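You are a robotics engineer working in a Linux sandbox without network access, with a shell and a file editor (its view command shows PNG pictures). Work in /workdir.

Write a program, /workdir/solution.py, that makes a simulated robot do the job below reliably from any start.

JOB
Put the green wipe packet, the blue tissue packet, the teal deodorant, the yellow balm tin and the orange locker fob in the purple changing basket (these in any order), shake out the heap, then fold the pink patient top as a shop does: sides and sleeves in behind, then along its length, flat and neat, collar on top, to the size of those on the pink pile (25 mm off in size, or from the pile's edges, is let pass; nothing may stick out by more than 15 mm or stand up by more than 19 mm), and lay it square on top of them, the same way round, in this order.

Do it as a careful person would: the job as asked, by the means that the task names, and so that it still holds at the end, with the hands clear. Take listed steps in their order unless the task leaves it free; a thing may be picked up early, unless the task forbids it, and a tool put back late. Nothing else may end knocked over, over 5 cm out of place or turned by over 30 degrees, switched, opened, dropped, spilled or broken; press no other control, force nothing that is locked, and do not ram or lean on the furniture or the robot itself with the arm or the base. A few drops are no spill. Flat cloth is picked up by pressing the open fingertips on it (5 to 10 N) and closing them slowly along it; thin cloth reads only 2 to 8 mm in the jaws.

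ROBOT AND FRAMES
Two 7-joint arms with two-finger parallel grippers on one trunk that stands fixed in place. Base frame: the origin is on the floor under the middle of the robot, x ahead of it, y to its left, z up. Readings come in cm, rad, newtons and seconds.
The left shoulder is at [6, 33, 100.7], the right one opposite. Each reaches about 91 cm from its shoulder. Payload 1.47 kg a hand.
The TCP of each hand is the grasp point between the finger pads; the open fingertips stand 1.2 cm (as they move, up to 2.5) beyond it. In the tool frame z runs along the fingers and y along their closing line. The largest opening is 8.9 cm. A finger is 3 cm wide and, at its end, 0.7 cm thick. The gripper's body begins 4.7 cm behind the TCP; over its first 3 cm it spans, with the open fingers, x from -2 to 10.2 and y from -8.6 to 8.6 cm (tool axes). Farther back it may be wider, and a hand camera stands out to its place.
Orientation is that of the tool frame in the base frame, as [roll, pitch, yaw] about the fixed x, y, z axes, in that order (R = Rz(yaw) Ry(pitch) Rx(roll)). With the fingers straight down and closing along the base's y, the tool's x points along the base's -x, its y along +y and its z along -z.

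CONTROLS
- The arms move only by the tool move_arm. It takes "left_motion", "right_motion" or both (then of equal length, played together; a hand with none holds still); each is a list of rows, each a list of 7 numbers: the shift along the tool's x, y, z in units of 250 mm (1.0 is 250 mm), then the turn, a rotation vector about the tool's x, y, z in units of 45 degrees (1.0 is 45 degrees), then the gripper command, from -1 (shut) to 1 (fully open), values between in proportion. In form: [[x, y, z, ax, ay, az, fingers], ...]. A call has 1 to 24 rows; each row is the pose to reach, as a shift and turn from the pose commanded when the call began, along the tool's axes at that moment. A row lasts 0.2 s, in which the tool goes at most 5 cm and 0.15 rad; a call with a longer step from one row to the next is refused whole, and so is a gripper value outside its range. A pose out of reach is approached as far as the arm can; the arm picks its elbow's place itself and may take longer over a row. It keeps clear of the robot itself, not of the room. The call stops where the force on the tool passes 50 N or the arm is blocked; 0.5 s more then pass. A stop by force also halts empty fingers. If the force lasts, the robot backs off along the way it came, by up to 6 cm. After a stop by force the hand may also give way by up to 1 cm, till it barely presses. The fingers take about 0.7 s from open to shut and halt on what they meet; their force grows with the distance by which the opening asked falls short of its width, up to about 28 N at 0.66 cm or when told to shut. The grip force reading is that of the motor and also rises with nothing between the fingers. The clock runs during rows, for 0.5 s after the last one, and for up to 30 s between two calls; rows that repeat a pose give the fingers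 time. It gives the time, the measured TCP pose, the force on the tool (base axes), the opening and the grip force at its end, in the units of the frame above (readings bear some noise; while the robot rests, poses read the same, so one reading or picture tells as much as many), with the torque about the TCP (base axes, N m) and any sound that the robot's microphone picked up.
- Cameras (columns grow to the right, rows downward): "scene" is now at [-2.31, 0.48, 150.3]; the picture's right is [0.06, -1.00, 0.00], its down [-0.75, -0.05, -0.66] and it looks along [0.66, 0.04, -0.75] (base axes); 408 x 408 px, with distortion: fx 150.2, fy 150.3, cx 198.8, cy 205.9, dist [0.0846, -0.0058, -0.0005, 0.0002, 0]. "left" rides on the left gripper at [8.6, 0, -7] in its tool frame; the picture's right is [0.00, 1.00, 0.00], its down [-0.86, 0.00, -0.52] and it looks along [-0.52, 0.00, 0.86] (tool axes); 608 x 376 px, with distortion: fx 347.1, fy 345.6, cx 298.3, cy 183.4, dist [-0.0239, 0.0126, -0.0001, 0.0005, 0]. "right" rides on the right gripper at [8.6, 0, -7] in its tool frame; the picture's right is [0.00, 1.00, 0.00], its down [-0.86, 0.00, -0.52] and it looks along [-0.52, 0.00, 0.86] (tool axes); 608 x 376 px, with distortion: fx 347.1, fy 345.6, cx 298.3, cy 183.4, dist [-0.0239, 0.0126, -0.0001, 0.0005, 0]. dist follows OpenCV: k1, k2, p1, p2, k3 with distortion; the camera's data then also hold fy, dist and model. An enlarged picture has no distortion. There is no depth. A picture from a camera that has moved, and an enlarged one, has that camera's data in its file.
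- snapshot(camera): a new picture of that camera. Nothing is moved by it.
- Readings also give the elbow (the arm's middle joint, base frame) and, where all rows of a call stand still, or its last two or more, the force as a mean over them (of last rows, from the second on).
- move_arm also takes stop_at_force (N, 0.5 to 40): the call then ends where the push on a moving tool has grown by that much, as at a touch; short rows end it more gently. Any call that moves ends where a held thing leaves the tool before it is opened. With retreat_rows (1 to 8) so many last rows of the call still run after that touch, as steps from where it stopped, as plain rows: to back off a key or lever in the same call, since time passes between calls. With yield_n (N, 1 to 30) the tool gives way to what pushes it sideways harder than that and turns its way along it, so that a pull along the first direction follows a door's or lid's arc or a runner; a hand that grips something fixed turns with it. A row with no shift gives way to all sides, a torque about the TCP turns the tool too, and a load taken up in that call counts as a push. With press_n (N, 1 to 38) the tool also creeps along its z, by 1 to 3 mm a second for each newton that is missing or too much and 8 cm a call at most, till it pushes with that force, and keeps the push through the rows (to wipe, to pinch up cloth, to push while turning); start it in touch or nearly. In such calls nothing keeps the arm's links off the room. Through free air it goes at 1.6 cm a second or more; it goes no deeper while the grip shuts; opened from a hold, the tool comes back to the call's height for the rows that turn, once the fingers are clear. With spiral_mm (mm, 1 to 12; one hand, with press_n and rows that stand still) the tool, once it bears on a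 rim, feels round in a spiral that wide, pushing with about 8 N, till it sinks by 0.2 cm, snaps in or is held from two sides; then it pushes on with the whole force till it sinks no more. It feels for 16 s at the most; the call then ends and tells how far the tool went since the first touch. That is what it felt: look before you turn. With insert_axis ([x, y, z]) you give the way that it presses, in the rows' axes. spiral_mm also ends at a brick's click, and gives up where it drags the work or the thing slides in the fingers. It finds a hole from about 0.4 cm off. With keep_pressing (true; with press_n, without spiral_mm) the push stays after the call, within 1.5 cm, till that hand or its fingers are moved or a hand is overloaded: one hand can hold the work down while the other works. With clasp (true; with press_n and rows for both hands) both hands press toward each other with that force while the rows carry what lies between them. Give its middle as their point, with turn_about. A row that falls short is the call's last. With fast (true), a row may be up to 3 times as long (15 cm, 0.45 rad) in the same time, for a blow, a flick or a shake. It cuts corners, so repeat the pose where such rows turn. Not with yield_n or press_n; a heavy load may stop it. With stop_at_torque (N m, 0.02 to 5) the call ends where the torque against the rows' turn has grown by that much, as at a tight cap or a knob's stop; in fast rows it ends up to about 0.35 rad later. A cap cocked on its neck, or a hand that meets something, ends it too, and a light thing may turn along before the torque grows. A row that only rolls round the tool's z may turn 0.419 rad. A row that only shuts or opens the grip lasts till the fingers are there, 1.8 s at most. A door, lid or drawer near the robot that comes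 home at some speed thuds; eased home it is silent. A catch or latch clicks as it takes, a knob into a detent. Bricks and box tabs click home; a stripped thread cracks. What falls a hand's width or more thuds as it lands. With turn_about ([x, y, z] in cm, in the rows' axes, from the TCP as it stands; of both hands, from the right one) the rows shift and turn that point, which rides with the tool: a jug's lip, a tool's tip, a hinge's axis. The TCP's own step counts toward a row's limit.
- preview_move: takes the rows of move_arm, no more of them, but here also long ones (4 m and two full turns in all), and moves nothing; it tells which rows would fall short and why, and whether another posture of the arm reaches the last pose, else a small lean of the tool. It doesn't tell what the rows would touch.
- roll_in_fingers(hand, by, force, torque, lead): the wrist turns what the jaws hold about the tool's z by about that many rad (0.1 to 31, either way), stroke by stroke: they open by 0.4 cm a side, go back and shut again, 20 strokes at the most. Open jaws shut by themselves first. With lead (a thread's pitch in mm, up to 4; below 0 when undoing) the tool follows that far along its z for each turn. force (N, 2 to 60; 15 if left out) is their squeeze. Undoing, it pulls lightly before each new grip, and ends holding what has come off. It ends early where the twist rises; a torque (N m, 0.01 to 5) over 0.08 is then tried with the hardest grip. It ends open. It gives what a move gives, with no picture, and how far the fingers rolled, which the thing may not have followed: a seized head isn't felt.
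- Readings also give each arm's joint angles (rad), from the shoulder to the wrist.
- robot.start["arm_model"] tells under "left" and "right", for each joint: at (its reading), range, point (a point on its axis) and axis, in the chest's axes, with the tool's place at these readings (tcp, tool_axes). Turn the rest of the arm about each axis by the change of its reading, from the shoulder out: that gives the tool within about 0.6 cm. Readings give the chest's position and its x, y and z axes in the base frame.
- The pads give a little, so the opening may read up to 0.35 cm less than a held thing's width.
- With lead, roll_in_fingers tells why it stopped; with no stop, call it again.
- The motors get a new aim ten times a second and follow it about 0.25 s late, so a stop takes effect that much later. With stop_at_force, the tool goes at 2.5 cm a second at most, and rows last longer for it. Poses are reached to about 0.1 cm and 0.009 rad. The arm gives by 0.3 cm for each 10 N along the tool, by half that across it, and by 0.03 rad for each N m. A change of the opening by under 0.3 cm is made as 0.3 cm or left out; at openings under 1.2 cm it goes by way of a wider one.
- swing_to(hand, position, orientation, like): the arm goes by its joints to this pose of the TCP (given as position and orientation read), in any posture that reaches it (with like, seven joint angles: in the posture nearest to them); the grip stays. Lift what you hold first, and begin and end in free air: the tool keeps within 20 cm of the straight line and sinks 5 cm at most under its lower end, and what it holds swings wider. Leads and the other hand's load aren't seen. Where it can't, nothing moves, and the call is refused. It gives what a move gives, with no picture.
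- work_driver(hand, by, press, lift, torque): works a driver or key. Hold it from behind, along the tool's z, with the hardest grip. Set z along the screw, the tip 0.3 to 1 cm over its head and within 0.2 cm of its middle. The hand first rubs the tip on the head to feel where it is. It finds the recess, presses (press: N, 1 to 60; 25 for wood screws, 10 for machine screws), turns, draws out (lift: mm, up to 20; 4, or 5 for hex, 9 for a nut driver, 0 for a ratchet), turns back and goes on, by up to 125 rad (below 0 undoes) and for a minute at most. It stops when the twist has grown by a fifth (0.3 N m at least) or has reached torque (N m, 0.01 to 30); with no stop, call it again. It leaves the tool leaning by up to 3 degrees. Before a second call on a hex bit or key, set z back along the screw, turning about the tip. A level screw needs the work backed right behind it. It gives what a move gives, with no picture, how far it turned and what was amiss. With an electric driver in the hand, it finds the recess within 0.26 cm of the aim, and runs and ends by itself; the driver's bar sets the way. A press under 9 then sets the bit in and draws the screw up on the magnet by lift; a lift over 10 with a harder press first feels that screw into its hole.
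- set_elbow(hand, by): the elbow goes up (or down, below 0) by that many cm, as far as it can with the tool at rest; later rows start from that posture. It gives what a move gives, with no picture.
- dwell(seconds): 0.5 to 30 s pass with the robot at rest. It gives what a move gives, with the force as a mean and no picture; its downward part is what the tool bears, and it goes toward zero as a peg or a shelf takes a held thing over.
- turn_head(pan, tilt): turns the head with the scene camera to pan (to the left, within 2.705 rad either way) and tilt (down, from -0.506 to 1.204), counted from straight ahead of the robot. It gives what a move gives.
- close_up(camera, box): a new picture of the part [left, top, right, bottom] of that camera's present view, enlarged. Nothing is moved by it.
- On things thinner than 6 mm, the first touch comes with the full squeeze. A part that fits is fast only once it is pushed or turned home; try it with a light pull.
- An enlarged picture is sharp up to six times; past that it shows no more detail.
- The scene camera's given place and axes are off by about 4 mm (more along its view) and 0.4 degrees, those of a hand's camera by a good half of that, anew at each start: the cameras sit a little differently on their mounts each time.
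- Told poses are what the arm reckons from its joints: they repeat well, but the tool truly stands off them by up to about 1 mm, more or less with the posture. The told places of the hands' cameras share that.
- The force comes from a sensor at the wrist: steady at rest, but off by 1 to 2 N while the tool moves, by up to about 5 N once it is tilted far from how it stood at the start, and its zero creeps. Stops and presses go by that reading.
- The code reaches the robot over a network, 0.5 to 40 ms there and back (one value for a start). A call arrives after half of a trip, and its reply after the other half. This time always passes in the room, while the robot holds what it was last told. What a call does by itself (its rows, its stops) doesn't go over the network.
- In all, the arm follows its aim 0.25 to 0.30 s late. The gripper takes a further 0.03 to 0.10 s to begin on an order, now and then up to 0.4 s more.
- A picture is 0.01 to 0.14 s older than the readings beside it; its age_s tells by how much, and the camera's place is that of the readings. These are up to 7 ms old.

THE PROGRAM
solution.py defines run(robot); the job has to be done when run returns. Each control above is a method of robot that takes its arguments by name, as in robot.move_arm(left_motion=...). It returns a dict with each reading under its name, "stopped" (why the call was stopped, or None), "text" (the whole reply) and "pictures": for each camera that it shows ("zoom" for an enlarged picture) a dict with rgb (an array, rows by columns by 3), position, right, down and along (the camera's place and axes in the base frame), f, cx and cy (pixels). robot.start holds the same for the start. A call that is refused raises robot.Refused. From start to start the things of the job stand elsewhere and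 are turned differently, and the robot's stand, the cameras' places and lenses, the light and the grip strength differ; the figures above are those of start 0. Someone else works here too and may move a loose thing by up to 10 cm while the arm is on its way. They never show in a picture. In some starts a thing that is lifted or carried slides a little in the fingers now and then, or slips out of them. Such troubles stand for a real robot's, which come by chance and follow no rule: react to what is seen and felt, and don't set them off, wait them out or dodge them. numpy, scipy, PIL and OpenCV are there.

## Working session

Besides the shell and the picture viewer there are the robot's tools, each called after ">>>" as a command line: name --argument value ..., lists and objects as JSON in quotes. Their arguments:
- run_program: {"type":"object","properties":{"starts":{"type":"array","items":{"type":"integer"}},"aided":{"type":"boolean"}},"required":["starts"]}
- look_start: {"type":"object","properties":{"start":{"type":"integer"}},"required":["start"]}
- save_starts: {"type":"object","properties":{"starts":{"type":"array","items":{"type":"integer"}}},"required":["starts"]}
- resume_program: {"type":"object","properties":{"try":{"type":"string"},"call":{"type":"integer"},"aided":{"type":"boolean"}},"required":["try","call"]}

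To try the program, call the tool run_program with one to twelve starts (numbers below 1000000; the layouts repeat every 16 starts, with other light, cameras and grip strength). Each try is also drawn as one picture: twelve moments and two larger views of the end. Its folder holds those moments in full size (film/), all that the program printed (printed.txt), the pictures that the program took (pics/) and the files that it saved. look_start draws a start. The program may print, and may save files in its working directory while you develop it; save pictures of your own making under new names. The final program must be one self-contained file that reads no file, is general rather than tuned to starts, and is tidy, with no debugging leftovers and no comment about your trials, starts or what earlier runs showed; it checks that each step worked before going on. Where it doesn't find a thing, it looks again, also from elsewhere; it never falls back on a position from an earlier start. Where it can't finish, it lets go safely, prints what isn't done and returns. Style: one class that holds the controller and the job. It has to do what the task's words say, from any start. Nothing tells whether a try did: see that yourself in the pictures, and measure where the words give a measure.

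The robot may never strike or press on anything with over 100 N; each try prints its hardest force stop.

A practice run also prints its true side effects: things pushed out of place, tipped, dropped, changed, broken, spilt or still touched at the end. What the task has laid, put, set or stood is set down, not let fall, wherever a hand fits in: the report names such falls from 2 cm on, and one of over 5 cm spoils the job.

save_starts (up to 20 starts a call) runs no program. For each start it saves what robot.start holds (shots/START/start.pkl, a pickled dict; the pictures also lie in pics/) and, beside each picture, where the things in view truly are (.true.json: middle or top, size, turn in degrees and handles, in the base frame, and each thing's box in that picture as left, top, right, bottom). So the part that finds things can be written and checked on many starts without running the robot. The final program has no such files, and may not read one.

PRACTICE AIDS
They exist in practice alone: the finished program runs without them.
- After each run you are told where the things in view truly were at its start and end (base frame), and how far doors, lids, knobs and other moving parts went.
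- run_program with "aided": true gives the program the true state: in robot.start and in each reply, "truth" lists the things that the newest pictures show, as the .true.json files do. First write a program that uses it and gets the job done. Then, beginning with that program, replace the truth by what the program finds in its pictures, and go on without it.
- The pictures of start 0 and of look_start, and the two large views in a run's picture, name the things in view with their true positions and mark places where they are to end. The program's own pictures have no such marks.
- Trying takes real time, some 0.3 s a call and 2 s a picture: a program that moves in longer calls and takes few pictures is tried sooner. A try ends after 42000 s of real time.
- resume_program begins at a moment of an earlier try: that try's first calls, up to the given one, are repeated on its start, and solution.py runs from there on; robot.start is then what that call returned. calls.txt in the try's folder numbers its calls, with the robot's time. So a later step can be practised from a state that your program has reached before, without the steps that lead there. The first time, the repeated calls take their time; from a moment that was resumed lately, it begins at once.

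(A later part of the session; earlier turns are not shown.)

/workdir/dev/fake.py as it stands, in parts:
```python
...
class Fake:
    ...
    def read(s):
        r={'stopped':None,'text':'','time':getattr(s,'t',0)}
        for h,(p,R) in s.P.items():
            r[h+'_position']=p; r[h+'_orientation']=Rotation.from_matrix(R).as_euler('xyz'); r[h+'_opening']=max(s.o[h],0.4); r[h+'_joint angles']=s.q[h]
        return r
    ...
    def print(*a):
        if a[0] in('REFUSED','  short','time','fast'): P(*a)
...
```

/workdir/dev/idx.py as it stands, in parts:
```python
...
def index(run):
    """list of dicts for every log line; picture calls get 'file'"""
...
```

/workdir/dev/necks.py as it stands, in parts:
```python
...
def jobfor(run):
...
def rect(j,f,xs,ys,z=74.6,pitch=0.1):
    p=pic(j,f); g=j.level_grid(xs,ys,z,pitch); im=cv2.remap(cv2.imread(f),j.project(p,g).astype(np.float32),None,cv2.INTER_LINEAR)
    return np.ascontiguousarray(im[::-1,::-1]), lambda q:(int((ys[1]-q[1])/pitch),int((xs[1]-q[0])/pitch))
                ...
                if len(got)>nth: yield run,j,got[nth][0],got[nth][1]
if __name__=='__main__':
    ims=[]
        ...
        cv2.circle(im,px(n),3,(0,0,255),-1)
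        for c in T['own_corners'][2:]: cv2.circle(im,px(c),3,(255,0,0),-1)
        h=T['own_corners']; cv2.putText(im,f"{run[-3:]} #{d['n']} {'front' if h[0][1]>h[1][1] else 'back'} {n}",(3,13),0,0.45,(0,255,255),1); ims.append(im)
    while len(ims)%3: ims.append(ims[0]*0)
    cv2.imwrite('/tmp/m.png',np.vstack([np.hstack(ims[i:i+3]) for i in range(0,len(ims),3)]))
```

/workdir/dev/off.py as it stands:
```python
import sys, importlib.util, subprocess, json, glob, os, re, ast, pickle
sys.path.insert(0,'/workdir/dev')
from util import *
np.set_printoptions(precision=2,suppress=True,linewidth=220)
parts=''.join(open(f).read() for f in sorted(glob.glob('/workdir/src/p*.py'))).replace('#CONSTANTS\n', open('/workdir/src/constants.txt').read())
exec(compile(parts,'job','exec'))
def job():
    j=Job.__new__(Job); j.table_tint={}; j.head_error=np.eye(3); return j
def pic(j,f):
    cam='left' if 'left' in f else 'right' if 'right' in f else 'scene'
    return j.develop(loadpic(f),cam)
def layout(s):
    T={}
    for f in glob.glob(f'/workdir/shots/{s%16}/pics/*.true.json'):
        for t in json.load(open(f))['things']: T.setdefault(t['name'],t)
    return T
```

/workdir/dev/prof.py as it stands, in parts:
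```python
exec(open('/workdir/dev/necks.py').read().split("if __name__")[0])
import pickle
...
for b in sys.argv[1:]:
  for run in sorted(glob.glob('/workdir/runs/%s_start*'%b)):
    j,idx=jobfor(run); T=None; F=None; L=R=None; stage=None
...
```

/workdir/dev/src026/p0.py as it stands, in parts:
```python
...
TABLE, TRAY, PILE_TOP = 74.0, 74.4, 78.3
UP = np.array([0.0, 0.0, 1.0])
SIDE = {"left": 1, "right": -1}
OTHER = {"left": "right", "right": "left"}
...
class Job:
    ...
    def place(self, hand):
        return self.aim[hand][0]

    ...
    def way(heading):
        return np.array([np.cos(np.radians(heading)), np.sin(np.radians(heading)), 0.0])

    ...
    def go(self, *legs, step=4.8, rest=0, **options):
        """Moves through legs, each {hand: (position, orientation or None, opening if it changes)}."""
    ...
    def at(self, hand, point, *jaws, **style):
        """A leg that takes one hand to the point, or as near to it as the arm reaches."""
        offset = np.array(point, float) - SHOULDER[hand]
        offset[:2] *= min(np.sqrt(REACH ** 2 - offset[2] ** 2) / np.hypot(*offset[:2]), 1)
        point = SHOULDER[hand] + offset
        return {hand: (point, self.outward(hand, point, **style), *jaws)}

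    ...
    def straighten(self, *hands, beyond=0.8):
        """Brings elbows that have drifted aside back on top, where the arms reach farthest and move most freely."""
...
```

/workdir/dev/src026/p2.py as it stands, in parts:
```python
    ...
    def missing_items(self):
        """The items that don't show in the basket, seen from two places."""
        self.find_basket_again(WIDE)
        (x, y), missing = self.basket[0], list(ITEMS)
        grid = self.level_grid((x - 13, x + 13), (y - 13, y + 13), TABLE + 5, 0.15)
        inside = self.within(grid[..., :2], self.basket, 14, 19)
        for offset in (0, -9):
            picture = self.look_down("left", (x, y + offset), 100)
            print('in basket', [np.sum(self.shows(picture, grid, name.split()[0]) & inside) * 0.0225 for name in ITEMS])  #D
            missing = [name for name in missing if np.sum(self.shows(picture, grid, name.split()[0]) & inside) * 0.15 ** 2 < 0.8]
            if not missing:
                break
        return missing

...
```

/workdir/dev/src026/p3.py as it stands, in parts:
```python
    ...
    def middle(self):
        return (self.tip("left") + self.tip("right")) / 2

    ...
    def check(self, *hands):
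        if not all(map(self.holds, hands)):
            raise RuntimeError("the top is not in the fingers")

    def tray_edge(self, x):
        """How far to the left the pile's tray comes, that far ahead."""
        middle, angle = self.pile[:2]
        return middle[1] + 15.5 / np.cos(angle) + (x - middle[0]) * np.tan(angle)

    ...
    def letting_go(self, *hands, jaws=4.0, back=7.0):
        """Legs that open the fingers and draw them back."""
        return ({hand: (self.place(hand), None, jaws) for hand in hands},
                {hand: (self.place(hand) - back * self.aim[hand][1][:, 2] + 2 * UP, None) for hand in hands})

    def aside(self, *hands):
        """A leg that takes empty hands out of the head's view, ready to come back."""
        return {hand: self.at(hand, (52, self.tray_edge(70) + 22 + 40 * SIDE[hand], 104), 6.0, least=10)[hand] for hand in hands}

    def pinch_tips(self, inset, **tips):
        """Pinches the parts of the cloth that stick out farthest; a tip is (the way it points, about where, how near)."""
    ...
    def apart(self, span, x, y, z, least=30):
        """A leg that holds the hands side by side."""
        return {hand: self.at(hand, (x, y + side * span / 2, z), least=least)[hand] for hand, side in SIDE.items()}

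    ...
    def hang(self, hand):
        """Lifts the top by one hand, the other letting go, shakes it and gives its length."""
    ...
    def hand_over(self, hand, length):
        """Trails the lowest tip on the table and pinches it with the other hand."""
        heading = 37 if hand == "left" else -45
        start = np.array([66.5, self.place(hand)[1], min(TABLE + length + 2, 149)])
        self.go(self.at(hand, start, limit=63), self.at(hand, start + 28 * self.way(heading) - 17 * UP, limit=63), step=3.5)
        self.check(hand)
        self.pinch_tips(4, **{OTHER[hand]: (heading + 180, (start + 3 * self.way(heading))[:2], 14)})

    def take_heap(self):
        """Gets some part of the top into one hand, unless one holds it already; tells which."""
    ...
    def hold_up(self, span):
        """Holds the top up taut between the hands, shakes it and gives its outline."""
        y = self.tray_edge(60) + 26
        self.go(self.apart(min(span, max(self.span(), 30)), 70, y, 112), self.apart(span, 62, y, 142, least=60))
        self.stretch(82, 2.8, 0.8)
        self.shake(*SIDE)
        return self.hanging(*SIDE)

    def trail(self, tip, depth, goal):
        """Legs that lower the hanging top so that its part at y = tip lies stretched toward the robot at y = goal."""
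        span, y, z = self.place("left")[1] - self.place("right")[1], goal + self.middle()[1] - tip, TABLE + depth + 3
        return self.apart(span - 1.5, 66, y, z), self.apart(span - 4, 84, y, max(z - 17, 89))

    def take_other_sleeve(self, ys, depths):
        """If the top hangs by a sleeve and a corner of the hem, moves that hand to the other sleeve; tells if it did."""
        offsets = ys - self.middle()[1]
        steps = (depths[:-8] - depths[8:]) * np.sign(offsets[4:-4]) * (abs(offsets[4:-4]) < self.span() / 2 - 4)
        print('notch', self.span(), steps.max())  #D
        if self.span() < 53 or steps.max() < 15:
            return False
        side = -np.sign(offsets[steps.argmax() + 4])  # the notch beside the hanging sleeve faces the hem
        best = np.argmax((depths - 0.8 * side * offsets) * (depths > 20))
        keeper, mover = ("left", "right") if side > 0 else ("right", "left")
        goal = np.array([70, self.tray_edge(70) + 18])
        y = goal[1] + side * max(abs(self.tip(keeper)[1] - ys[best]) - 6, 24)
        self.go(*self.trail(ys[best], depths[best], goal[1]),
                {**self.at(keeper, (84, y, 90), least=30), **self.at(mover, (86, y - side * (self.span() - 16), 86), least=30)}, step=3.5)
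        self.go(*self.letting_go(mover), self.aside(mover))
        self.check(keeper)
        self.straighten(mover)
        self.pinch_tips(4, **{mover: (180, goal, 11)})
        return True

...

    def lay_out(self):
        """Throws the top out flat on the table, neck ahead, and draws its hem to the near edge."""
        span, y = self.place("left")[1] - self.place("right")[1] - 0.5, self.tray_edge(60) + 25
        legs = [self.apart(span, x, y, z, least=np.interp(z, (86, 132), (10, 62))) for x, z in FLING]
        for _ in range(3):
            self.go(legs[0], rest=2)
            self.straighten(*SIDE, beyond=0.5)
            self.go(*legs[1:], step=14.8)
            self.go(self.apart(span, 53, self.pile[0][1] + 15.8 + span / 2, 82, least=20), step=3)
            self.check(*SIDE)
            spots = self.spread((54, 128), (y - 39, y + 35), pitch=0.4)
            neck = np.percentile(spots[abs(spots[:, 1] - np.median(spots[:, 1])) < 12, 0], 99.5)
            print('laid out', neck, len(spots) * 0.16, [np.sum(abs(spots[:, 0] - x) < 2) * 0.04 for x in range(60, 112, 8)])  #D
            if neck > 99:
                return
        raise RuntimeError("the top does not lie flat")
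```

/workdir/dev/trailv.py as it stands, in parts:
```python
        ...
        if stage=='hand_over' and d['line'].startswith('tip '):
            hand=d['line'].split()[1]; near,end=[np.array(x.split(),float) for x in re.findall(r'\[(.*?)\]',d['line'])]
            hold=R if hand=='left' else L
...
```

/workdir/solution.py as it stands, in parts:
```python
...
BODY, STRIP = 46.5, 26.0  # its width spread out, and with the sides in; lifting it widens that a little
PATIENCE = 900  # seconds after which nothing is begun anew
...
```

```bash
cd /workdir/dev; python3 - <<'EOF'
import pickle,numpy as np
for o in pickle.load(open('/tmp/prof.pkl','rb')):
    off,d,s=o['off'],o['depths'],o['span']
    width, low = np.sum(d > d.max() - 25) / 2, np.sum(d > d.max() - 9) / 2
    if abs(width-47.5)<5 and d.max()>40 and low>.9*width and s>53: continue
    if s<50 and o['l'][0]=='H' and o['r'][0]=='H' and int(o['l'].split()[0][3:])<8: continue
    r=[]
    for k in (8,12):
        steps=(d[:-k]-d[k:])*np.sign(off[k//2:-k//2]); oo=off[k//2:-k//2]
        r.append((steps[oo>0].max(),steps[oo<0].max()))
    side=1 if r[0][0]>r[0][1] else -1
    best=np.argmax((d+0.8*side*off)*(d>15))
    print(o['tag'],s,'|',o['l'].ljust(12),'|',o['r'].ljust(12),'max',d.max(),'steps',[tuple(map(float,x)) for x in r],'LR'[side<0],'tip',int(off[best]),d[best])
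EOF
```

```text
020:212:114 58.9 | H2:3 H1:4    | N:1 S2:26    max 24.5 steps [(22.0, 8.5), (22.0, 11.0)] L tip 33 22.0
020:212:131 51.2 | H2:4 H1:4    | S1:3 N:35    max 46.5 steps [(27.5, 28.5), (27.5, 30.5)] R tip -15 40.5
020:212:144 28.5 | S2:1 N:30    | N:4 S2:29    max 57.5 steps [(49.0, 40.0), (53.0, 42.5)] L tip 17 56.5
020:212:159 27.9 | H1:8 H2:23   | H2:10 H1:27  max 58.0 steps [(55.5, 45.0), (57.0, 45.0)] L tip 13 55.5
020:212:228 56.8 | H1:3 H2:42   | N:3 S2:31    max 41.0 steps [(18.0, 40.0), (27.5, 40.0)] R tip -26 40.0
020:212:239 40.8 | H2:2 H1:38   | S1:3 N:34    max 56.5 steps [(27.5, 32.5), (37.5, 38.5)] R tip -10 47.0
020:213:110 67.4 | H1:3 H2:37   | S1:3 N:35    max 41.5 steps [(20.5, 12.5), (24.5, 16.5)] L tip 15 40.5
020:214:114 65.1 | H1:9 S2:38   | S1:2 N:33    max 34.0 steps [(18.0, 11.5), (19.5, 15.5)] L tip 22 33.5
020:215:108 61.5 | N:5 S1:17    | H1:5 H2:24   max 32.0 steps [(15.0, 11.0), (18.0, 12.5)] L tip 27 18.0
020:215:122 38.5 | N:5 S1:18    | S2:1 N:35    max 52.5 steps [(24.0, 44.5), (28.5, 48.0)] R tip -14 48.5
020:215:151 35.6 | N:4 S1:15    | S2:3 N:34    max 47.0 steps [(30.5, 41.5), (34.0, 41.5)] R tip -10 45.0
020:216:108 66.8 | S2:2 N:32    | H2:2 H1:40   max 45.0 steps [(18.5, 22.5), (25.5, 24.5)] R tip -12 45.0
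020:217:108 61.4 | S2:2 N:35    | S1:4 H2:6    max 27.5 steps [(6.0, 7.0), (7.5, 10.0)] R tip -18 17.5
020:217:121 35.4 | H1:2 H2:37   | S1:3 H2:7    max 50.0 steps [(40.0, 34.0), (49.0, 38.0)] L tip 17 49.0
020:217:135 27.2 | S2:2 N:26    | N:6 S2:27    max 61.5 steps [(58.5, 49.0), (59.5, 49.0)] L tip 18 58.0
020:217:153 46.0 | H2:20 H1:25  | S1:2 N:13    max 44.5 steps [(13.0, 10.0), (18.0, 13.5)] L tip 8 44.5
020:217:165 43.8 | H2:20 H1:23  | H1:20 H2:22  max 63.5 steps [(25.5, 21.0), (30.5, 29.0)] L tip 4 60.0
020:217:180 56.7 | S2:4 N:25    | H2:18 H1:18  max 51.5 steps [(22.5, 18.0), (33.5, 20.5)] L tip 15 42.5
020:217:227 66.0 | H1:3 H2:40   | N:0 S1:2     max 27.0 steps [(5.5, 13.0), (8.0, 14.0)] R tip -25 15.5
020:217:239 33.5 | S2:2 S1:33   | N:0 S1:2     max 52.5 steps [(49.0, 48.5), (49.5, 48.5)] L tip 18 48.0
020:218:119 71.6 | S2:2 N:34    | H2:3 H1:43   max 42.0 steps [(11.0, 22.0), (16.0, 24.0)] R tip -14 42.0
020:219:110 69.2 | H1:3 H2:41   | S1:3 N:33    max 41.5 steps [(20.5, 14.5), (23.5, 21.5)] L tip 13 41.0
020:219:169 71.3 | H1:2 H2:37   | S1:3 N:34    max 40.5 steps [(24.0, 13.0), (26.5, 16.5)] L tip 16 40.0
020:220:108 59.6 | S2:2 N:34    | H2:3 S1:30   max 29.5 steps [(7.0, 27.0), (10.0, 27.0)] R tip -25 27.0
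020:220:208 69.7 | N:13 S2:25   | H2:3 H1:38   max 38.0 steps [(26.0, 10.0), (28.5, 13.5)] L tip 32 28.5
020:220:234 32.0 | H1:4 S2:4    | N:12 S1:20   max 32.5 steps [(10.5, 21.5), (15.5, 22.0)] R tip -17 21.5
020:220:246 20.5 | H2:5 S1:21   | S1:3 H2:23   max 42.0 steps [(33.5, 27.5), (39.0, 31.0)] L tip 10 41.0
020:220:258 44.5 | H2:5 S1:31   | S2:5 N:28    max 32.0 steps [(22.0, 18.5), (24.0, 20.5)] L tip 11 32.0
020:221:109 63.5 | S2:2 N:33    | H2:3 S1:33   max 29.0 steps [(5.5, 23.5), (8.0, 29.0)] R tip -25 29.0
020:221:180 71.7 | H1:3 H2:41   | S1:2 N:34    max 39.5 steps [(24.0, 13.0), (26.0, 16.5)] L tip 16 39.5
020:222:119 64.1 | N:8 S1:19    | H1:4 H2:42   max 34.0 steps [(21.5, 10.0), (21.5, 12.5)] L tip 33 21.5
020:222:147 32.9 | S1:3 N:28    | N:8 S2:20    max 56.0 steps [(46.5, 52.5), (51.5, 54.0)] R tip -14 54.0
020:223:112 61.6 | N:4 S1:5     | H1:4 H2:31   max 32.5 steps [(8.0, 10.0), (8.5, 14.5)] R tip -10 32.5
020:223:140 56.8 | N:5 S1:22    | H1:3 H2:27   max 29.0 steps [(15.0, 20.5), (20.5, 21.5)] R tip -16 23.5
020:223:155 45.1 | S1:1 N:34    | H2:2 H1:30   max 64.0 steps [(41.5, 37.5), (46.0, 37.5)] L tip 5 63.5
026:300:129 69.7 | S2:14 N:17   | H2:2 H1:46   max 38.0 steps [(19.0, 8.5), (19.0, 11.5)] L tip 37 19.0
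026:300:149 71.4 | N:12 S2:18   | H2:2 H1:47   max 37.5 steps [(22.0, 7.0), (22.0, 10.5)] L tip 38 21.5
026:300:168 69.2 | N:5 S2:30    | H2:2 H1:46   max 41.0 steps [(30.5, 10.0), (30.5, 13.5)] L tip 35 30.5
026:300:186 69.7 | S2:8 N:16    | H2:2 H1:47   max 39.0 steps [(12.5, 6.0), (15.5, 8.5)] L tip 21 28.0
026:300:203 66.9 | S2:10 N:16   | H2:2 H1:40   max 37.5 steps [(13.0, 8.0), (15.0, 9.5)] L tip 27 22.0
026:300:220 66.9 | S2:10 N:16   | H2:2 H1:39   max 38.0 steps [(12.5, 8.5), (14.5, 11.5)] L tip 27 22.5
026:300:237 66.9 | S2:11 N:17   | H2:2 H1:40   max 38.5 steps [(13.0, 9.5), (15.5, 10.5)] L tip 27 23.0
026:301:127 64.0 | N:13 S2:15   | H2:4 S1:43   max 36.5 steps [(20.0, 14.5), (20.0, 18.0)] L tip 36 19.0
026:301:145 67.6 | S2:2 N:36    | H2:4 H1:44   max 41.5 steps [(14.5, 25.5), (19.0, 28.0)] R tip -18 41.5
026:302:149 68.0 | H2:5 H1:38   | N:0 S2:29    max 40.5 steps [(13.5, 22.5), (17.5, 28.0)] R tip -26 29.0
026:302:168 68.3 | H2:5 H1:38   | N:6 S2:31    max 40.5 steps [(13.5, 20.5), (17.0, 26.5)] R tip -26 30.5
026:302:186 66.4 | H2:4 H1:38   | N:6 S2:26    max 37.5 steps [(13.5, 16.5), (17.5, 22.5)] R tip -27 23.5
026:302:231 65.2 | H2:4 H1:32   | N:3 S2:26    max 35.0 steps [(19.0, 22.0), (22.5, 29.0)] R tip -26 31.0
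026:303:132 66.9 | N:6 S1:21    | H1:4 H2:40   max 33.5 steps [(21.5, 8.0), (21.5, 11.5)] L tip 32 21.5
026:303:151 68.4 | N:7 S1:21    | H1:4 H2:38   max 31.0 steps [(22.0, 7.5), (22.0, 10.5)] L tip 32 22.0
026:303:169 66.4 | N:7 S1:21    | H1:4 H2:38   max 31.0 steps [(22.0, 8.0), (22.0, 11.5)] L tip 31 22.0
026:303:187 66.4 | N:7 S1:21    | H1:4 H2:38   max 31.0 steps [(22.5, 7.5), (22.5, 11.0)] L tip 31 22.5
026:303:205 66.2 | N:7 S1:22    | H1:3 H2:37   max 31.0 steps [(22.5, 9.5), (22.5, 13.0)] L tip 31 22.5
026:303:224 68.4 | N:7 S1:22    | H1:3 H2:39   max 30.5 steps [(21.5, 8.0), (22.5, 11.0)] L tip 32 22.5
026:304:130 68.8 | S2:2 N:34    | H2:3 H1:44   max 38.5 steps [(12.5, 24.5), (16.0, 27.0)] R tip -18 38.5
026:305:130 64.3 | N:6 S1:23    | H1:2 H2:40   max 32.5 steps [(23.0, 10.5), (23.0, 13.0)] L tip 33 23.0
026:305:149 66.5 | N:6 S1:23    | H1:2 H2:41   max 31.5 steps [(24.0, 9.5), (24.0, 12.5)] L tip 35 24.0
026:305:168 67.7 | N:6 S1:24    | H1:2 H2:45   max 33.0 steps [(24.5, 8.5), (24.5, 11.5)] L tip 36 24.5
026:305:186 66.5 | N:6 S1:24    | H1:2 H2:43   max 32.5 steps [(24.5, 9.0), (24.5, 12.5)] L tip 35 24.5
026:305:204 66.2 | N:6 S1:24    | H1:2 H2:44   max 33.0 steps [(25.0, 8.5), (25.0, 12.0)] L tip 35 25.0
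026:305:240 66.2 | S1:3 N:5     | H1:1 H2:44   max 33.0 steps [(6.5, 6.5), (8.5, 10.0)] R tip -8 33.0
026:306:140 69.7 | S2:1 N:33    | H2:4 H1:42   max 43.5 steps [(13.0, 22.0), (18.0, 24.5)] R tip -13 43.5
026:307:129 64.1 | S2:2 N:34    | H2:10 S1:45  max 41.0 steps [(11.0, 21.5), (14.5, 23.0)] R tip -19 41.0
026:308:140 66.9 | S1:4 N:27    | H1:3 H2:38   max 39.0 steps [(11.0, 14.0), (15.5, 16.0)] R tip -9 39.0
026:308:160 71.9 | S1:4 N:28    | H1:2 H2:43   max 43.0 steps [(12.0, 17.5), (18.5, 19.5)] R tip -6 43.0
026:309:130 68.5 | S2:1 N:33    | H2:2 H1:44   max 39.5 steps [(12.5, 23.0), (17.0, 25.5)] R tip -16 39.5
026:310:129 63.9 | S2:2 N:35    | H2:2 S1:4    max 26.5 steps [(6.5, 9.5), (9.5, 13.0)] R tip -23 21.0
026:310:148 64.6 | S2:3 N:34    | H2:2 S1:5    max 28.5 steps [(5.0, 9.0), (7.0, 11.5)] R tip -21 19.5
026:310:167 65.9 | S2:2 N:35    | H2:2 S1:5    max 29.0 steps [(5.5, 9.0), (7.0, 11.5)] R tip -21 20.5
026:310:186 66.3 | S2:2 N:35    | H2:3 S1:5    max 29.5 steps [(5.0, 8.5), (7.0, 11.0)] R tip -22 20.0
026:310:205 67.4 | S2:2 N:35    | H2:2 S1:5    max 30.5 steps [(5.5, 9.5), (7.5, 12.5)] R tip -23 21.5
026:310:224 67.3 | S2:1 N:35    | H2:2 S1:5    max 30.0 steps [(5.5, 9.0), (7.5, 12.0)] R tip -22 21.0
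026:310:242 65.1 | S2:1 N:33    | H2:2 S1:5    max 30.0 steps [(5.5, 9.0), (7.5, 12.0)] R tip -21 21.0
026:311:129 65.5 | N:10 S1:22   | H1:4 H2:33   max 30.0 steps [(11.5, 6.5), (14.5, 9.5)] L tip 26 18.0
026:311:148 68.4 | N:11 S1:22   | H1:5 H2:37   max 30.0 steps [(13.0, 7.5), (16.0, 10.5)] L tip 29 18.5
026:311:166 66.3 | N:11 S1:22   | H1:3 H2:37   max 31.0 steps [(15.0, 7.0), (18.5, 10.5)] L tip 27 20.5
026:311:184 66.2 | N:11 S1:23   | H1:3 H2:36   max 30.5 steps [(14.5, 8.0), (20.0, 11.5)] L tip 28 21.5
026:311:202 66.0 | N:11 S1:23   | H1:4 H2:36   max 31.0 steps [(15.5, 10.5), (22.5, 13.5)] L tip 29 23.0
026:311:220 65.9 | N:11 S1:23   | H1:5 H2:37   max 30.0 steps [(15.0, 10.5), (21.5, 13.5)] L tip 27 23.5
```

```bash
cd /workdir/dev; cat > sleevev.py <<'EOF'
exec(open('/workdir/dev/necks.py').read().split("if __name__")[0])
ims=[]
for run in sorted(glob.glob('/workdir/runs/%s_start*'%sys.argv[1])):
    j,idx=jobfor(run); T=None; F=None; stage=None
    for d in idx:
        T=d.get('truth',T)
        if 'file' in d: F=d
        if d['line'].startswith('=='): stage=d['line'].split()[1]
        if stage in('take_other_sleeve','take_sleeve') and d['line'].startswith('tip '):
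            hand=d['line'].split()[1]; near,end=[np.array(x.split(),float) for x in re.findall(r'\[(.*?)\]',d['line'])]
            P=dict(zip(('H1','H2','S1','S2','N'),T['own_corners']+[T['neck']]))
            im,px=rect(j,F['file'],(near[0]-20,near[0]+25),(near[1]-22.5,near[1]+22.5),pitch=0.15)
            for k,q in P.items():
                if q[2]<84: cv2.circle(im,px(q),3,(255,0,0),-1); cv2.putText(im,k,px(q),0,0.45,(255,255,255),1)
            cv2.circle(im,px(end),4,(0,0,255),2); cv2.circle(im,px(near),3,(0,255,0),1)
            cv2.putText(im,f"{run[-3:]} #{F['n']} {hand}",(3,13),0,0.45,(0,255,255),1); ims.append(im[:300,:300])
while len(ims)%6: ims.append(ims[0]*0)
cv2.imwrite('/tmp/m.png',np.vstack([np.hstack(ims[i:i+6]) for i in range(0,len(ims),6)]))
EOF
python3 sleevev.py 026; cp /tmp/m.png /tmp/m1.png; python3 sleevev.py 020; python3 -c "
import cv2,numpy as np
cv2.imwrite('/tmp/m.png',np.vstack([cv2.imread('/tmp/m1.png'),cv2.imread('/tmp/m.png')]))"
```

```text
Traceback (most recent call last):
  File "/workdir/dev/sleevev.py", line 18, in <module>
    cv2.imwrite('/tmp/m.png',np.vstack([np.hstack(ims[i:i+6]) for i in range(0,len(ims),6)]))
                             ~~~~~~~~~^^^^^^^^^^^^^^^^^^^^^^^^^^^^^^^^^^^^^^^^^^^^^^^^^^^^^^
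ValueError: need at least one array to concatenate
```

View /tmp/m.png

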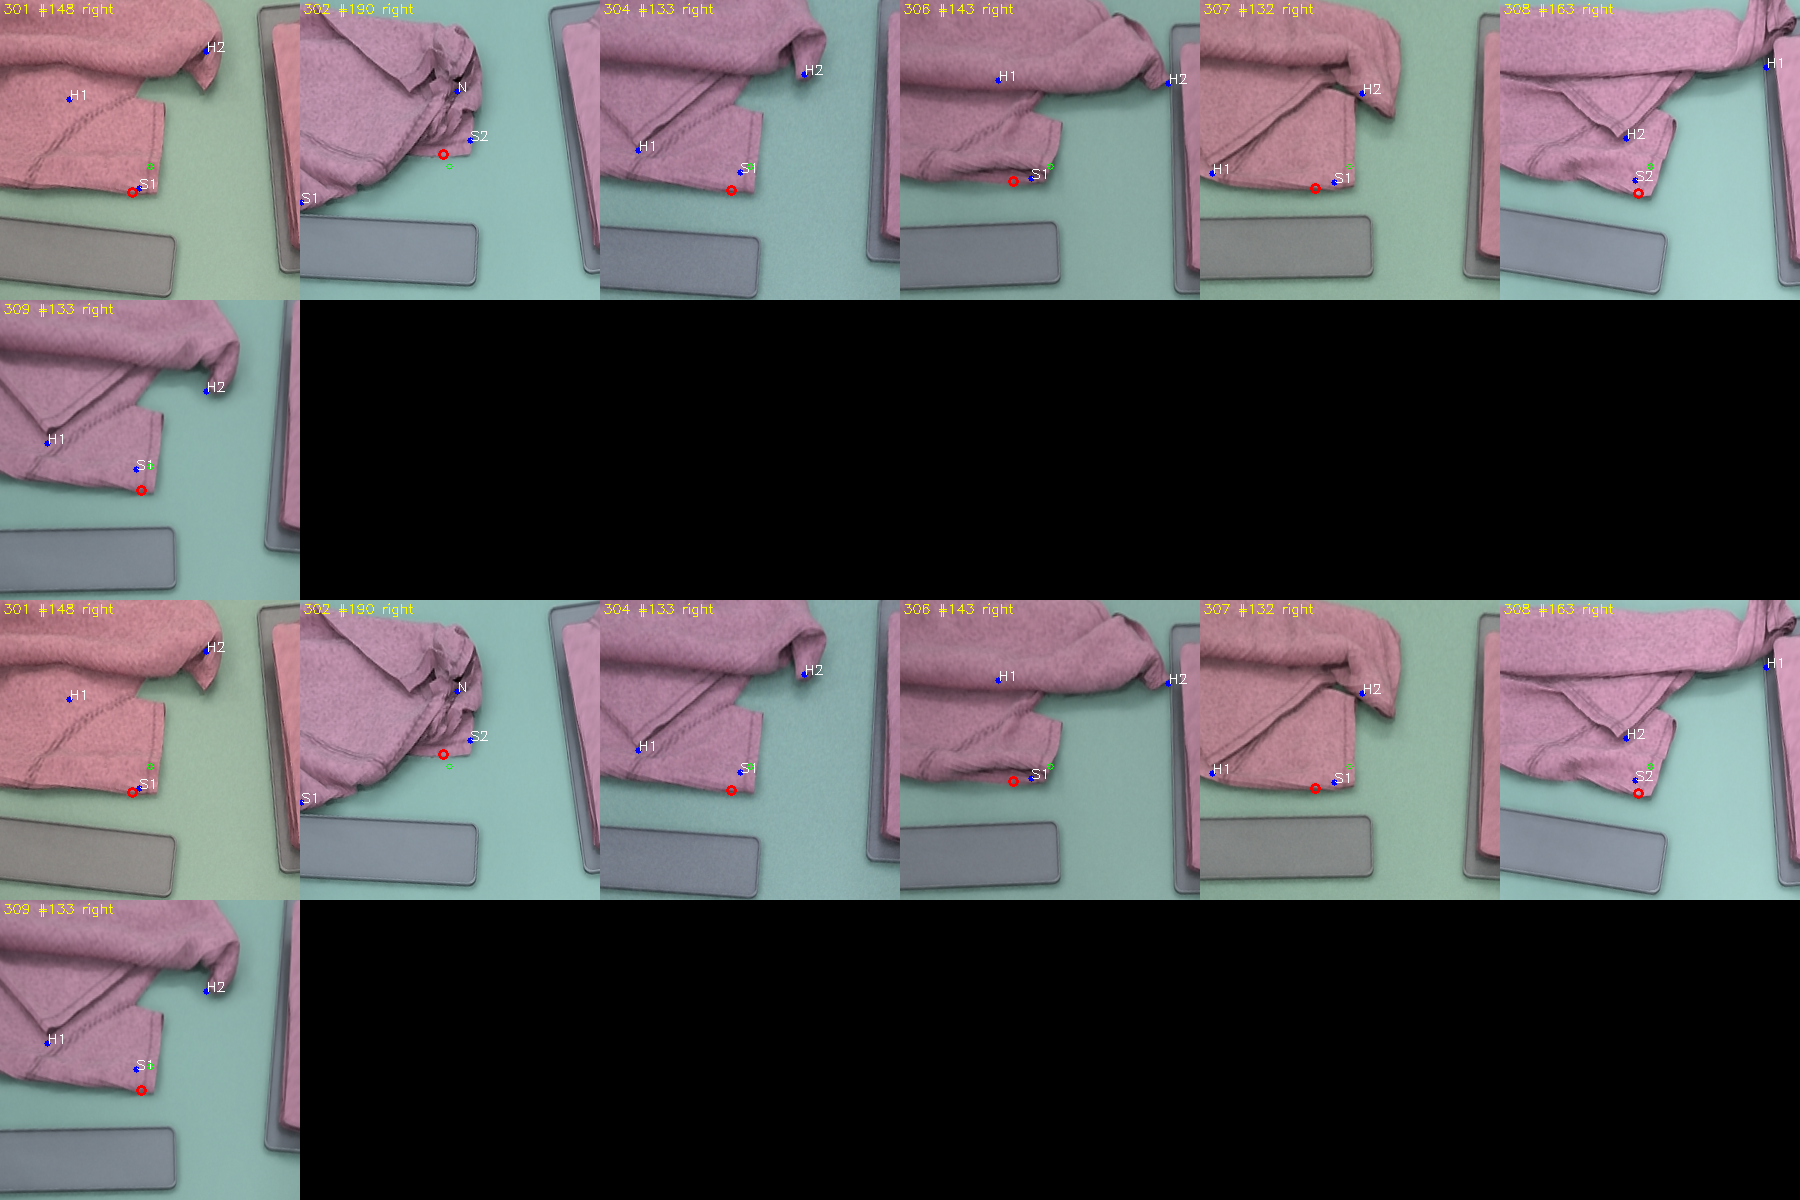

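```bash
cd /workdir; python3 - <<'EOF'
import re
s=open('src/p3.py').read()
a=s.index("    def trail(self, tip, depth, goal):"); b=s.index("    def lay_out(self):")
new='''    def take_sleeve(self, ys, depths):
        """Moves the hand beside which a sleeve hangs to the tip of that sleeve; tells which hand that was, if any."""
        offsets, span = ys - self.middle()[1], self.span()
        steps = (depths[:-8] - depths[8:]) * np.sign(offsets[4:-4])  # the sleeve makes a step in the outline
        print('notch', span, steps.max())  #D
        if span < 53 or steps.max() < 11:
            return None
        side = np.sign(offsets[steps.argmax() + 4])
        mover, keeper = ("left", "right") if side > 0 else ("right", "left")
        best = np.argmax((depths + 0.8 * side * offsets) * (depths > 15))
        goal = np.array([70, self.tray_edge(70) + 24 + 0.35 * offsets[best]])
        beyond = max(span / 2 - side * offsets[best], 0)
        tilt = min(3 * (depths.max() - depths[best]), 32)  # keeps the rest of the top up while the sleeve comes down
        y, z, gap = goal[1] + side * beyond, TABLE + depths[best] + 3, span - tilt / 3 - 4
        low, inward = max(z - 17, 89), y - 0.55 * side * beyond
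        paths = {mover: ((66, y, z), (84, y, low), (87, inward, 82)),
                 keeper: ((66 + tilt / 3, y - side * gap, z + tilt), (84, y - side * gap, low + tilt / 2),
                          (84, inward - side * (span - 16), 90))}
        self.go(*[{hand: self.at(hand, path[leg], least=30)[hand] for hand, path in paths.items()} for leg in range(3)], step=3.5)
        self.go(*self.letting_go(mover), self.aside(mover))
        self.check(keeper)
        self.straighten(mover)
        self.pinch_tips(4, **{mover: (180 - 25 * side, goal, 11)})
        return mover

    def flip(self, ys, depths):
        """Lays the hanging top down and takes it by the two corners of its lower end; gives a safe span."""
        y, z = self.tray_edge(70) + 27, TABLE + depths.max() + 3
        span, above = self.place("left")[1] - self.place("right")[1], y + self.middle()[1] - ys[depths > depths.max() - 9].mean()
        self.go(self.apart(span - 1.5, 66, above, z), self.apart(span - 4, 84, above, z - 17), self.apart(44, 85, y, 86), step=3.5)
        self.go(*self.letting_go(*SIDE, jaws=6.0), self.apart(64, 62, y, 106, least=10))
        self.straighten(*SIDE, beyond=0.3)
        self.pinch_tips(5.5, **{hand: (180 - 45 * side, np.array([69, y + 20 * side]), 13) for hand, side in SIDE.items()})
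        return self.span() - 3

    def hangs_open(self, depths, length, evenness):
        """Whether the top hangs at its full width and at least that length, with a lower edge that even."""
        width, low = np.sum(depths > depths.max() - 25) / 2, np.sum(depths > depths.max() - 9) / 2
        print('hold -', round(self.span(), 1), round(low / width, 2), width, depths.max())  #D
        return abs(width - BODY - 1) < 5 and depths.max() > length and low > evenness * width

    def take_hem(self):
        """Passes the top between the hands by its lowest tips: a diagonal, both sleeves, then both corners of the hem."""
        hand, loose = self.take_heap(), False
        while self.reply["time"] < PATIENCE:
            length = self.hang(hand)
            self.hand_over(hand, length)
            hand, span = OTHER[hand], min(length - 12, 56)
            for moves in range(4 if loose and length > 58 else 0):
                outline = self.hold_up(span)
                if self.hangs_open(outline[1], 40, 0.9) and self.span() > 53:
                    if self.hangs_open(self.hold_up(self.flip(*outline))[1], 50, 0.62) and 32 < self.span() < 48:
                        return
                    break
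                mover = moves < 3 and self.take_sleeve(*outline)
                if not mover:
                    break
                hand, span = mover, 44
            loose = True
        raise RuntimeError("the hem's corners were not found")

'''
s=s[:a]+new+s[b:]
s=s.replace("start + 28 * self.way(heading) - 17 * UP","start + 21 * self.way(heading) - 18 * UP")
open('src/p3.py','w').write(s)
s=open('src/p2.py').read()
s=s.replace("for offset in (0, -9):","for offset in (-9, 0, -14):").replace("seen from two places","seen from up to three places")
open('src/p2.py','w').write(s)
EOF
cat dev/dry.py dev/gaps.py; sed -n 1,200p dev/fake.py; cat dev/build.py
```

```text
class Dry(Job):
    """perception faked"""
    face = True; taut = 60
    def zoom(s, p): np.reshape(p, (-1, 3)); return None
    def look_at_cloth(s, hand, spot, height=102):
        way = np.radians(s.bearing(hand, spot))
        s.go(s.at(hand, (spot[0] - 5 * np.cos(way), spot[1] - 5 * np.sin(way), height), WIDE, least=27))
        return None, s.spread((spot[0] - 22, spot[0] + 22), (spot[1] - 30, spot[1] + 30), None, 0.2)
    def cloth(s, picture, grid):
        x, y, z = np.moveaxis(grid, 2, 0)
        if np.ptp(z) > 1: return z > z.max() - np.interp(y - s.middle()[1], *s.profile, left=0, right=0) if s.both else z > z.max() - 66
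        import inspect; who = [f.function for f in inspect.stack(0)[1:6]]; e = s.tray_edge(60); c = max(s.tray_edge(56), s.tray_edge(76)) + 7
        boxes = dict(flip=((68, 90), (s.tray_edge(70) + 4.5, s.tray_edge(70) + 49.5)), take_other_sleeve=((68, 90), (e + 14, e + 24)), hand_over=((68, 90), (e + 8, e + 25)), take_heap=((70, 90), (2, 22)),
                     lay_out=((52, 110), (e - 4, e + 44)), take_side=((50.5, 110), (e - 4, e + 44)), turn_over=((50, 90), (e - 10, e + 50)),
                     fold_sides=((51.5, 81), (e, c + 36.3)), find_crease=((s.strip, s.strip + 26.8), (e, c + 36.3)))
        (a, b), (c, d) = boxes[[w for w in who if w in boxes][0]]
        return (x > a) & (x < b) & (y > c) & (y < d)
    def hanging(s, *hands):
        s.both = len(hands) == 2; return Job.hanging(s, *hands)
    def find_neck(s, spots, guess, heading): return np.array(guess, float) + (1, 0), np.radians(heading), 0.1
    def neckline(s, *a): 
        f = s.face; s.face = True; return 0.9 if f else 0.2
    def force(s, hand): return np.array([0, -SIDE[hand] * max(s.span() - s.taut, 0) * 1.2, 0])
    def opening(s, hand): return 0.4
    def holds(s, hand): return s.jaws[hand] == 0
    def script(s, mirror, strip=55.5):
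        s.strip = strip; m = lambda y, d: (np.array(y)[::mirror] * mirror, np.array(d)[::mirror])
        N = m([-34, -5, 15, 17, 19, 34], [0, 38, 39, 36, 16, 0]); C = m([-31, -7, 31], [0, 30, 0]); D = m([-24, -8, 4, 10, 22], [25, 50, 62, 50, 40])
        S = m([-32, -23, -22, 22, 23, 32], [0, 10, 45, 45, 10, 0]); H = m([-22, 22], [58, 58])
        holds = iter([(N, 69), (S, 62), (H, 39)] if s.face else [(C, 62), (N, 69), (S, 62), (H, 39)])
        base = s.hold_up
        def hold_up(span):
            s.profile, s.taut = next(holds); return base(span)
        s.hold_up = hold_up
        lay = s.lay_out
        def lay_out(): lay(); s.taut = 58
        s.lay_out = lay_out; s.fold_top(); s.take_from_pile(); s.hang('right'); s.clear_hands()
exec(open('/workdir/dev/necks.py').read().split("if __name__")[0])
seen={}
for run in sorted(glob.glob('/workdir/runs/0[12]*_start*')):
    try: S=state(index(run))
    except Exception: continue
    if S: seen[int(run.split('start')[1])%16]=S
for s,S in sorted(seen.items()):
    j=job(); j.pile=(np.array(S['pile'][0]),S['pile'][1]); b=np.array(S['basket'][0]); a=S['basket'][1]
    c=b+np.array([(x,y) for x in(-7.5,7.5) for y in(-10,10)])@Job.turned(a).T
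    k=c[np.argsort(c[:,1])[:2]]
    print(s,'pile',j.pile[0].round(1),round(np.degrees(j.pile[1])),'edge',[round(float(j.tray_edge(x)),1) for x in (52,70,90)],'basket corners',k.round(1).tolist(),'gap',round(min(q[1]-j.tray_edge(q[0]) for q in k),1))
for s,S in sorted(seen.items()):
    j=job(); j.pile=(np.array(S['pile'][0]),S['pile'][1]); t=layout(s)['toiletries tray']; a=np.radians(t['yaw'])
    c=np.array(t['centre'][:2])+np.array([(x,y) for x in(-18,18) for y in(-4.6,4.6)])@Job.turned(a).T
    k=c[np.argsort(c[:,1])[:2]]; k=k[np.argsort(k[:,0])]
    print(s,t['size'],t['yaw'],k.round(1).tolist(),'gap',round(k[0,1]-j.tray_edge(54),1), 'to pile centre',round(k[0,1]-j.pile[0][1],1), 'to basket',round(S['basket'][0][1]-k[0,1],1))
# dry run of the cloth stages against a robot that only keeps poses; checks row limits and reach
exec(open('/workdir/dev/off.py').read()); exec(open('/workdir/dev/dry.py').read())
from kin import Arm
class Fake:
    class Refused(Exception): pass
    def __init__(s):
        s.P={'left':(np.array([42,58,108.]),Job.tool(35,20)),'right':(np.array([42,-52,108.]),Job.tool(-28,20))}; s.o={'left':8.9,'right':8.9}; s.t=0; s.by={}
        s.arm={h:Arm(h) for h in s.P}; s.q={h:s.arm[h].ik(*s.P[h],[0,-.3,0,2.2,0,.8,0],500)[0] for h in s.P}; s.start=s.read()
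    def read(s):
        r={'stopped':None,'text':'','time':getattr(s,'t',0)}
        for h,(p,R) in s.P.items():
            r[h+'_position']=p; r[h+'_orientation']=Rotation.from_matrix(R).as_euler('xyz'); r[h+'_opening']=max(s.o[h],0.4); r[h+'_joint angles']=s.q[h]
        return r
    def swing_to(s,hand,position,orientation,like):
        s.P[hand]=np.array(position),Rotation.from_euler('xyz',orientation).as_matrix(); s.q[hand]=s.arm[hand].ik(*s.P[hand],like,500)[0]; return s.read()
    def set_elbow(s,hand,by): return s.read()
    def snapshot(s,camera): return None
    def move_arm(s,fast=False,**kw):
        import inspect; who=[f.function for f in inspect.stack(0)[1:7] if f.function not in('play','go')][:2]
        for h in s.P:
            rows=kw.get(h+'_motion')
            if rows is None: continue
            assert len(rows)<=24; p0,R0=s.P[h]; worst=0
            for row in rows:
                p=p0+R0@np.array(row[:3])*25; R=R0@Rotation.from_rotvec(np.array(row[3:6])*np.pi/4).as_matrix(); k=3 if fast else 1
                a,b=np.linalg.norm(p-s.P[h][0]),Rotation.from_matrix(s.P[h][1].T@R).magnitude()
                if a>5*k or b>0.15*k: print('REFUSED',who,h,a,b)
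                s.P[h]=(p,R); s.o[h]=(row[6]+1)/2*8.9
                s.q[h],e=s.arm[h].ik(p,R,s.q[h],60)
                if e>worst: worst,wp,wq=e,p,s.q[h]
            if worst>0.3: print('  short',who,h,round(worst,1),wp,wq)
            n=len(rows)
        if fast and who[0]!='shake': print('fast',who,n)
        s.t+=n*0.2+0.5; s.by[who[0]]=round(s.by.get(who[0],0)+n*0.2+0.5,1); return s.read()
if __name__=='__main__':
    import builtins; P=builtins.print
    def print(*a):
        if a[0] in('REFUSED','  short','time','fast'): P(*a)
    for pile,face,mirror in (((72,-30,-3),False,1),((74,-18,9),True,1),((74,-29,-10),True,-1),((75,-23,12),False,-1)):
        P(pile,face); r=Fake(); j=Dry(r); j.snapshot=lambda c:None; j.pile=(np.array(pile[:2]),np.radians(pile[2])); j.basket=(np.array([65,j.tray_edge(65)+66]),0); j.face=face; j.script(mirror); P('time',r.t,r.by)
#!/usr/bin/env python3
# usage: build.py [--final] [extra dev files...]   joins src/p*.py into solution.py
import sys, glob, re, py_compile
args = sys.argv[1:]; final = '--final' in args; args = [a for a in args if a != '--final']
parts = [open(f).read() for f in sorted(glob.glob('/workdir/src/p*.py'))]
text = ''.join(parts).replace('#CONSTANTS\n', open('/workdir/src/constants.txt').read())
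if final: text = ''.join(l for l in text.splitlines(True) if not l.rstrip().endswith('#D'))
for a in args: text += '\n' + open('/workdir/dev/' + a).read()
open('/workdir/solution.py', 'w').write(text); py_compile.compile('/workdir/solution.py', doraise=True); print(len(text.splitlines()), 'lines')
```

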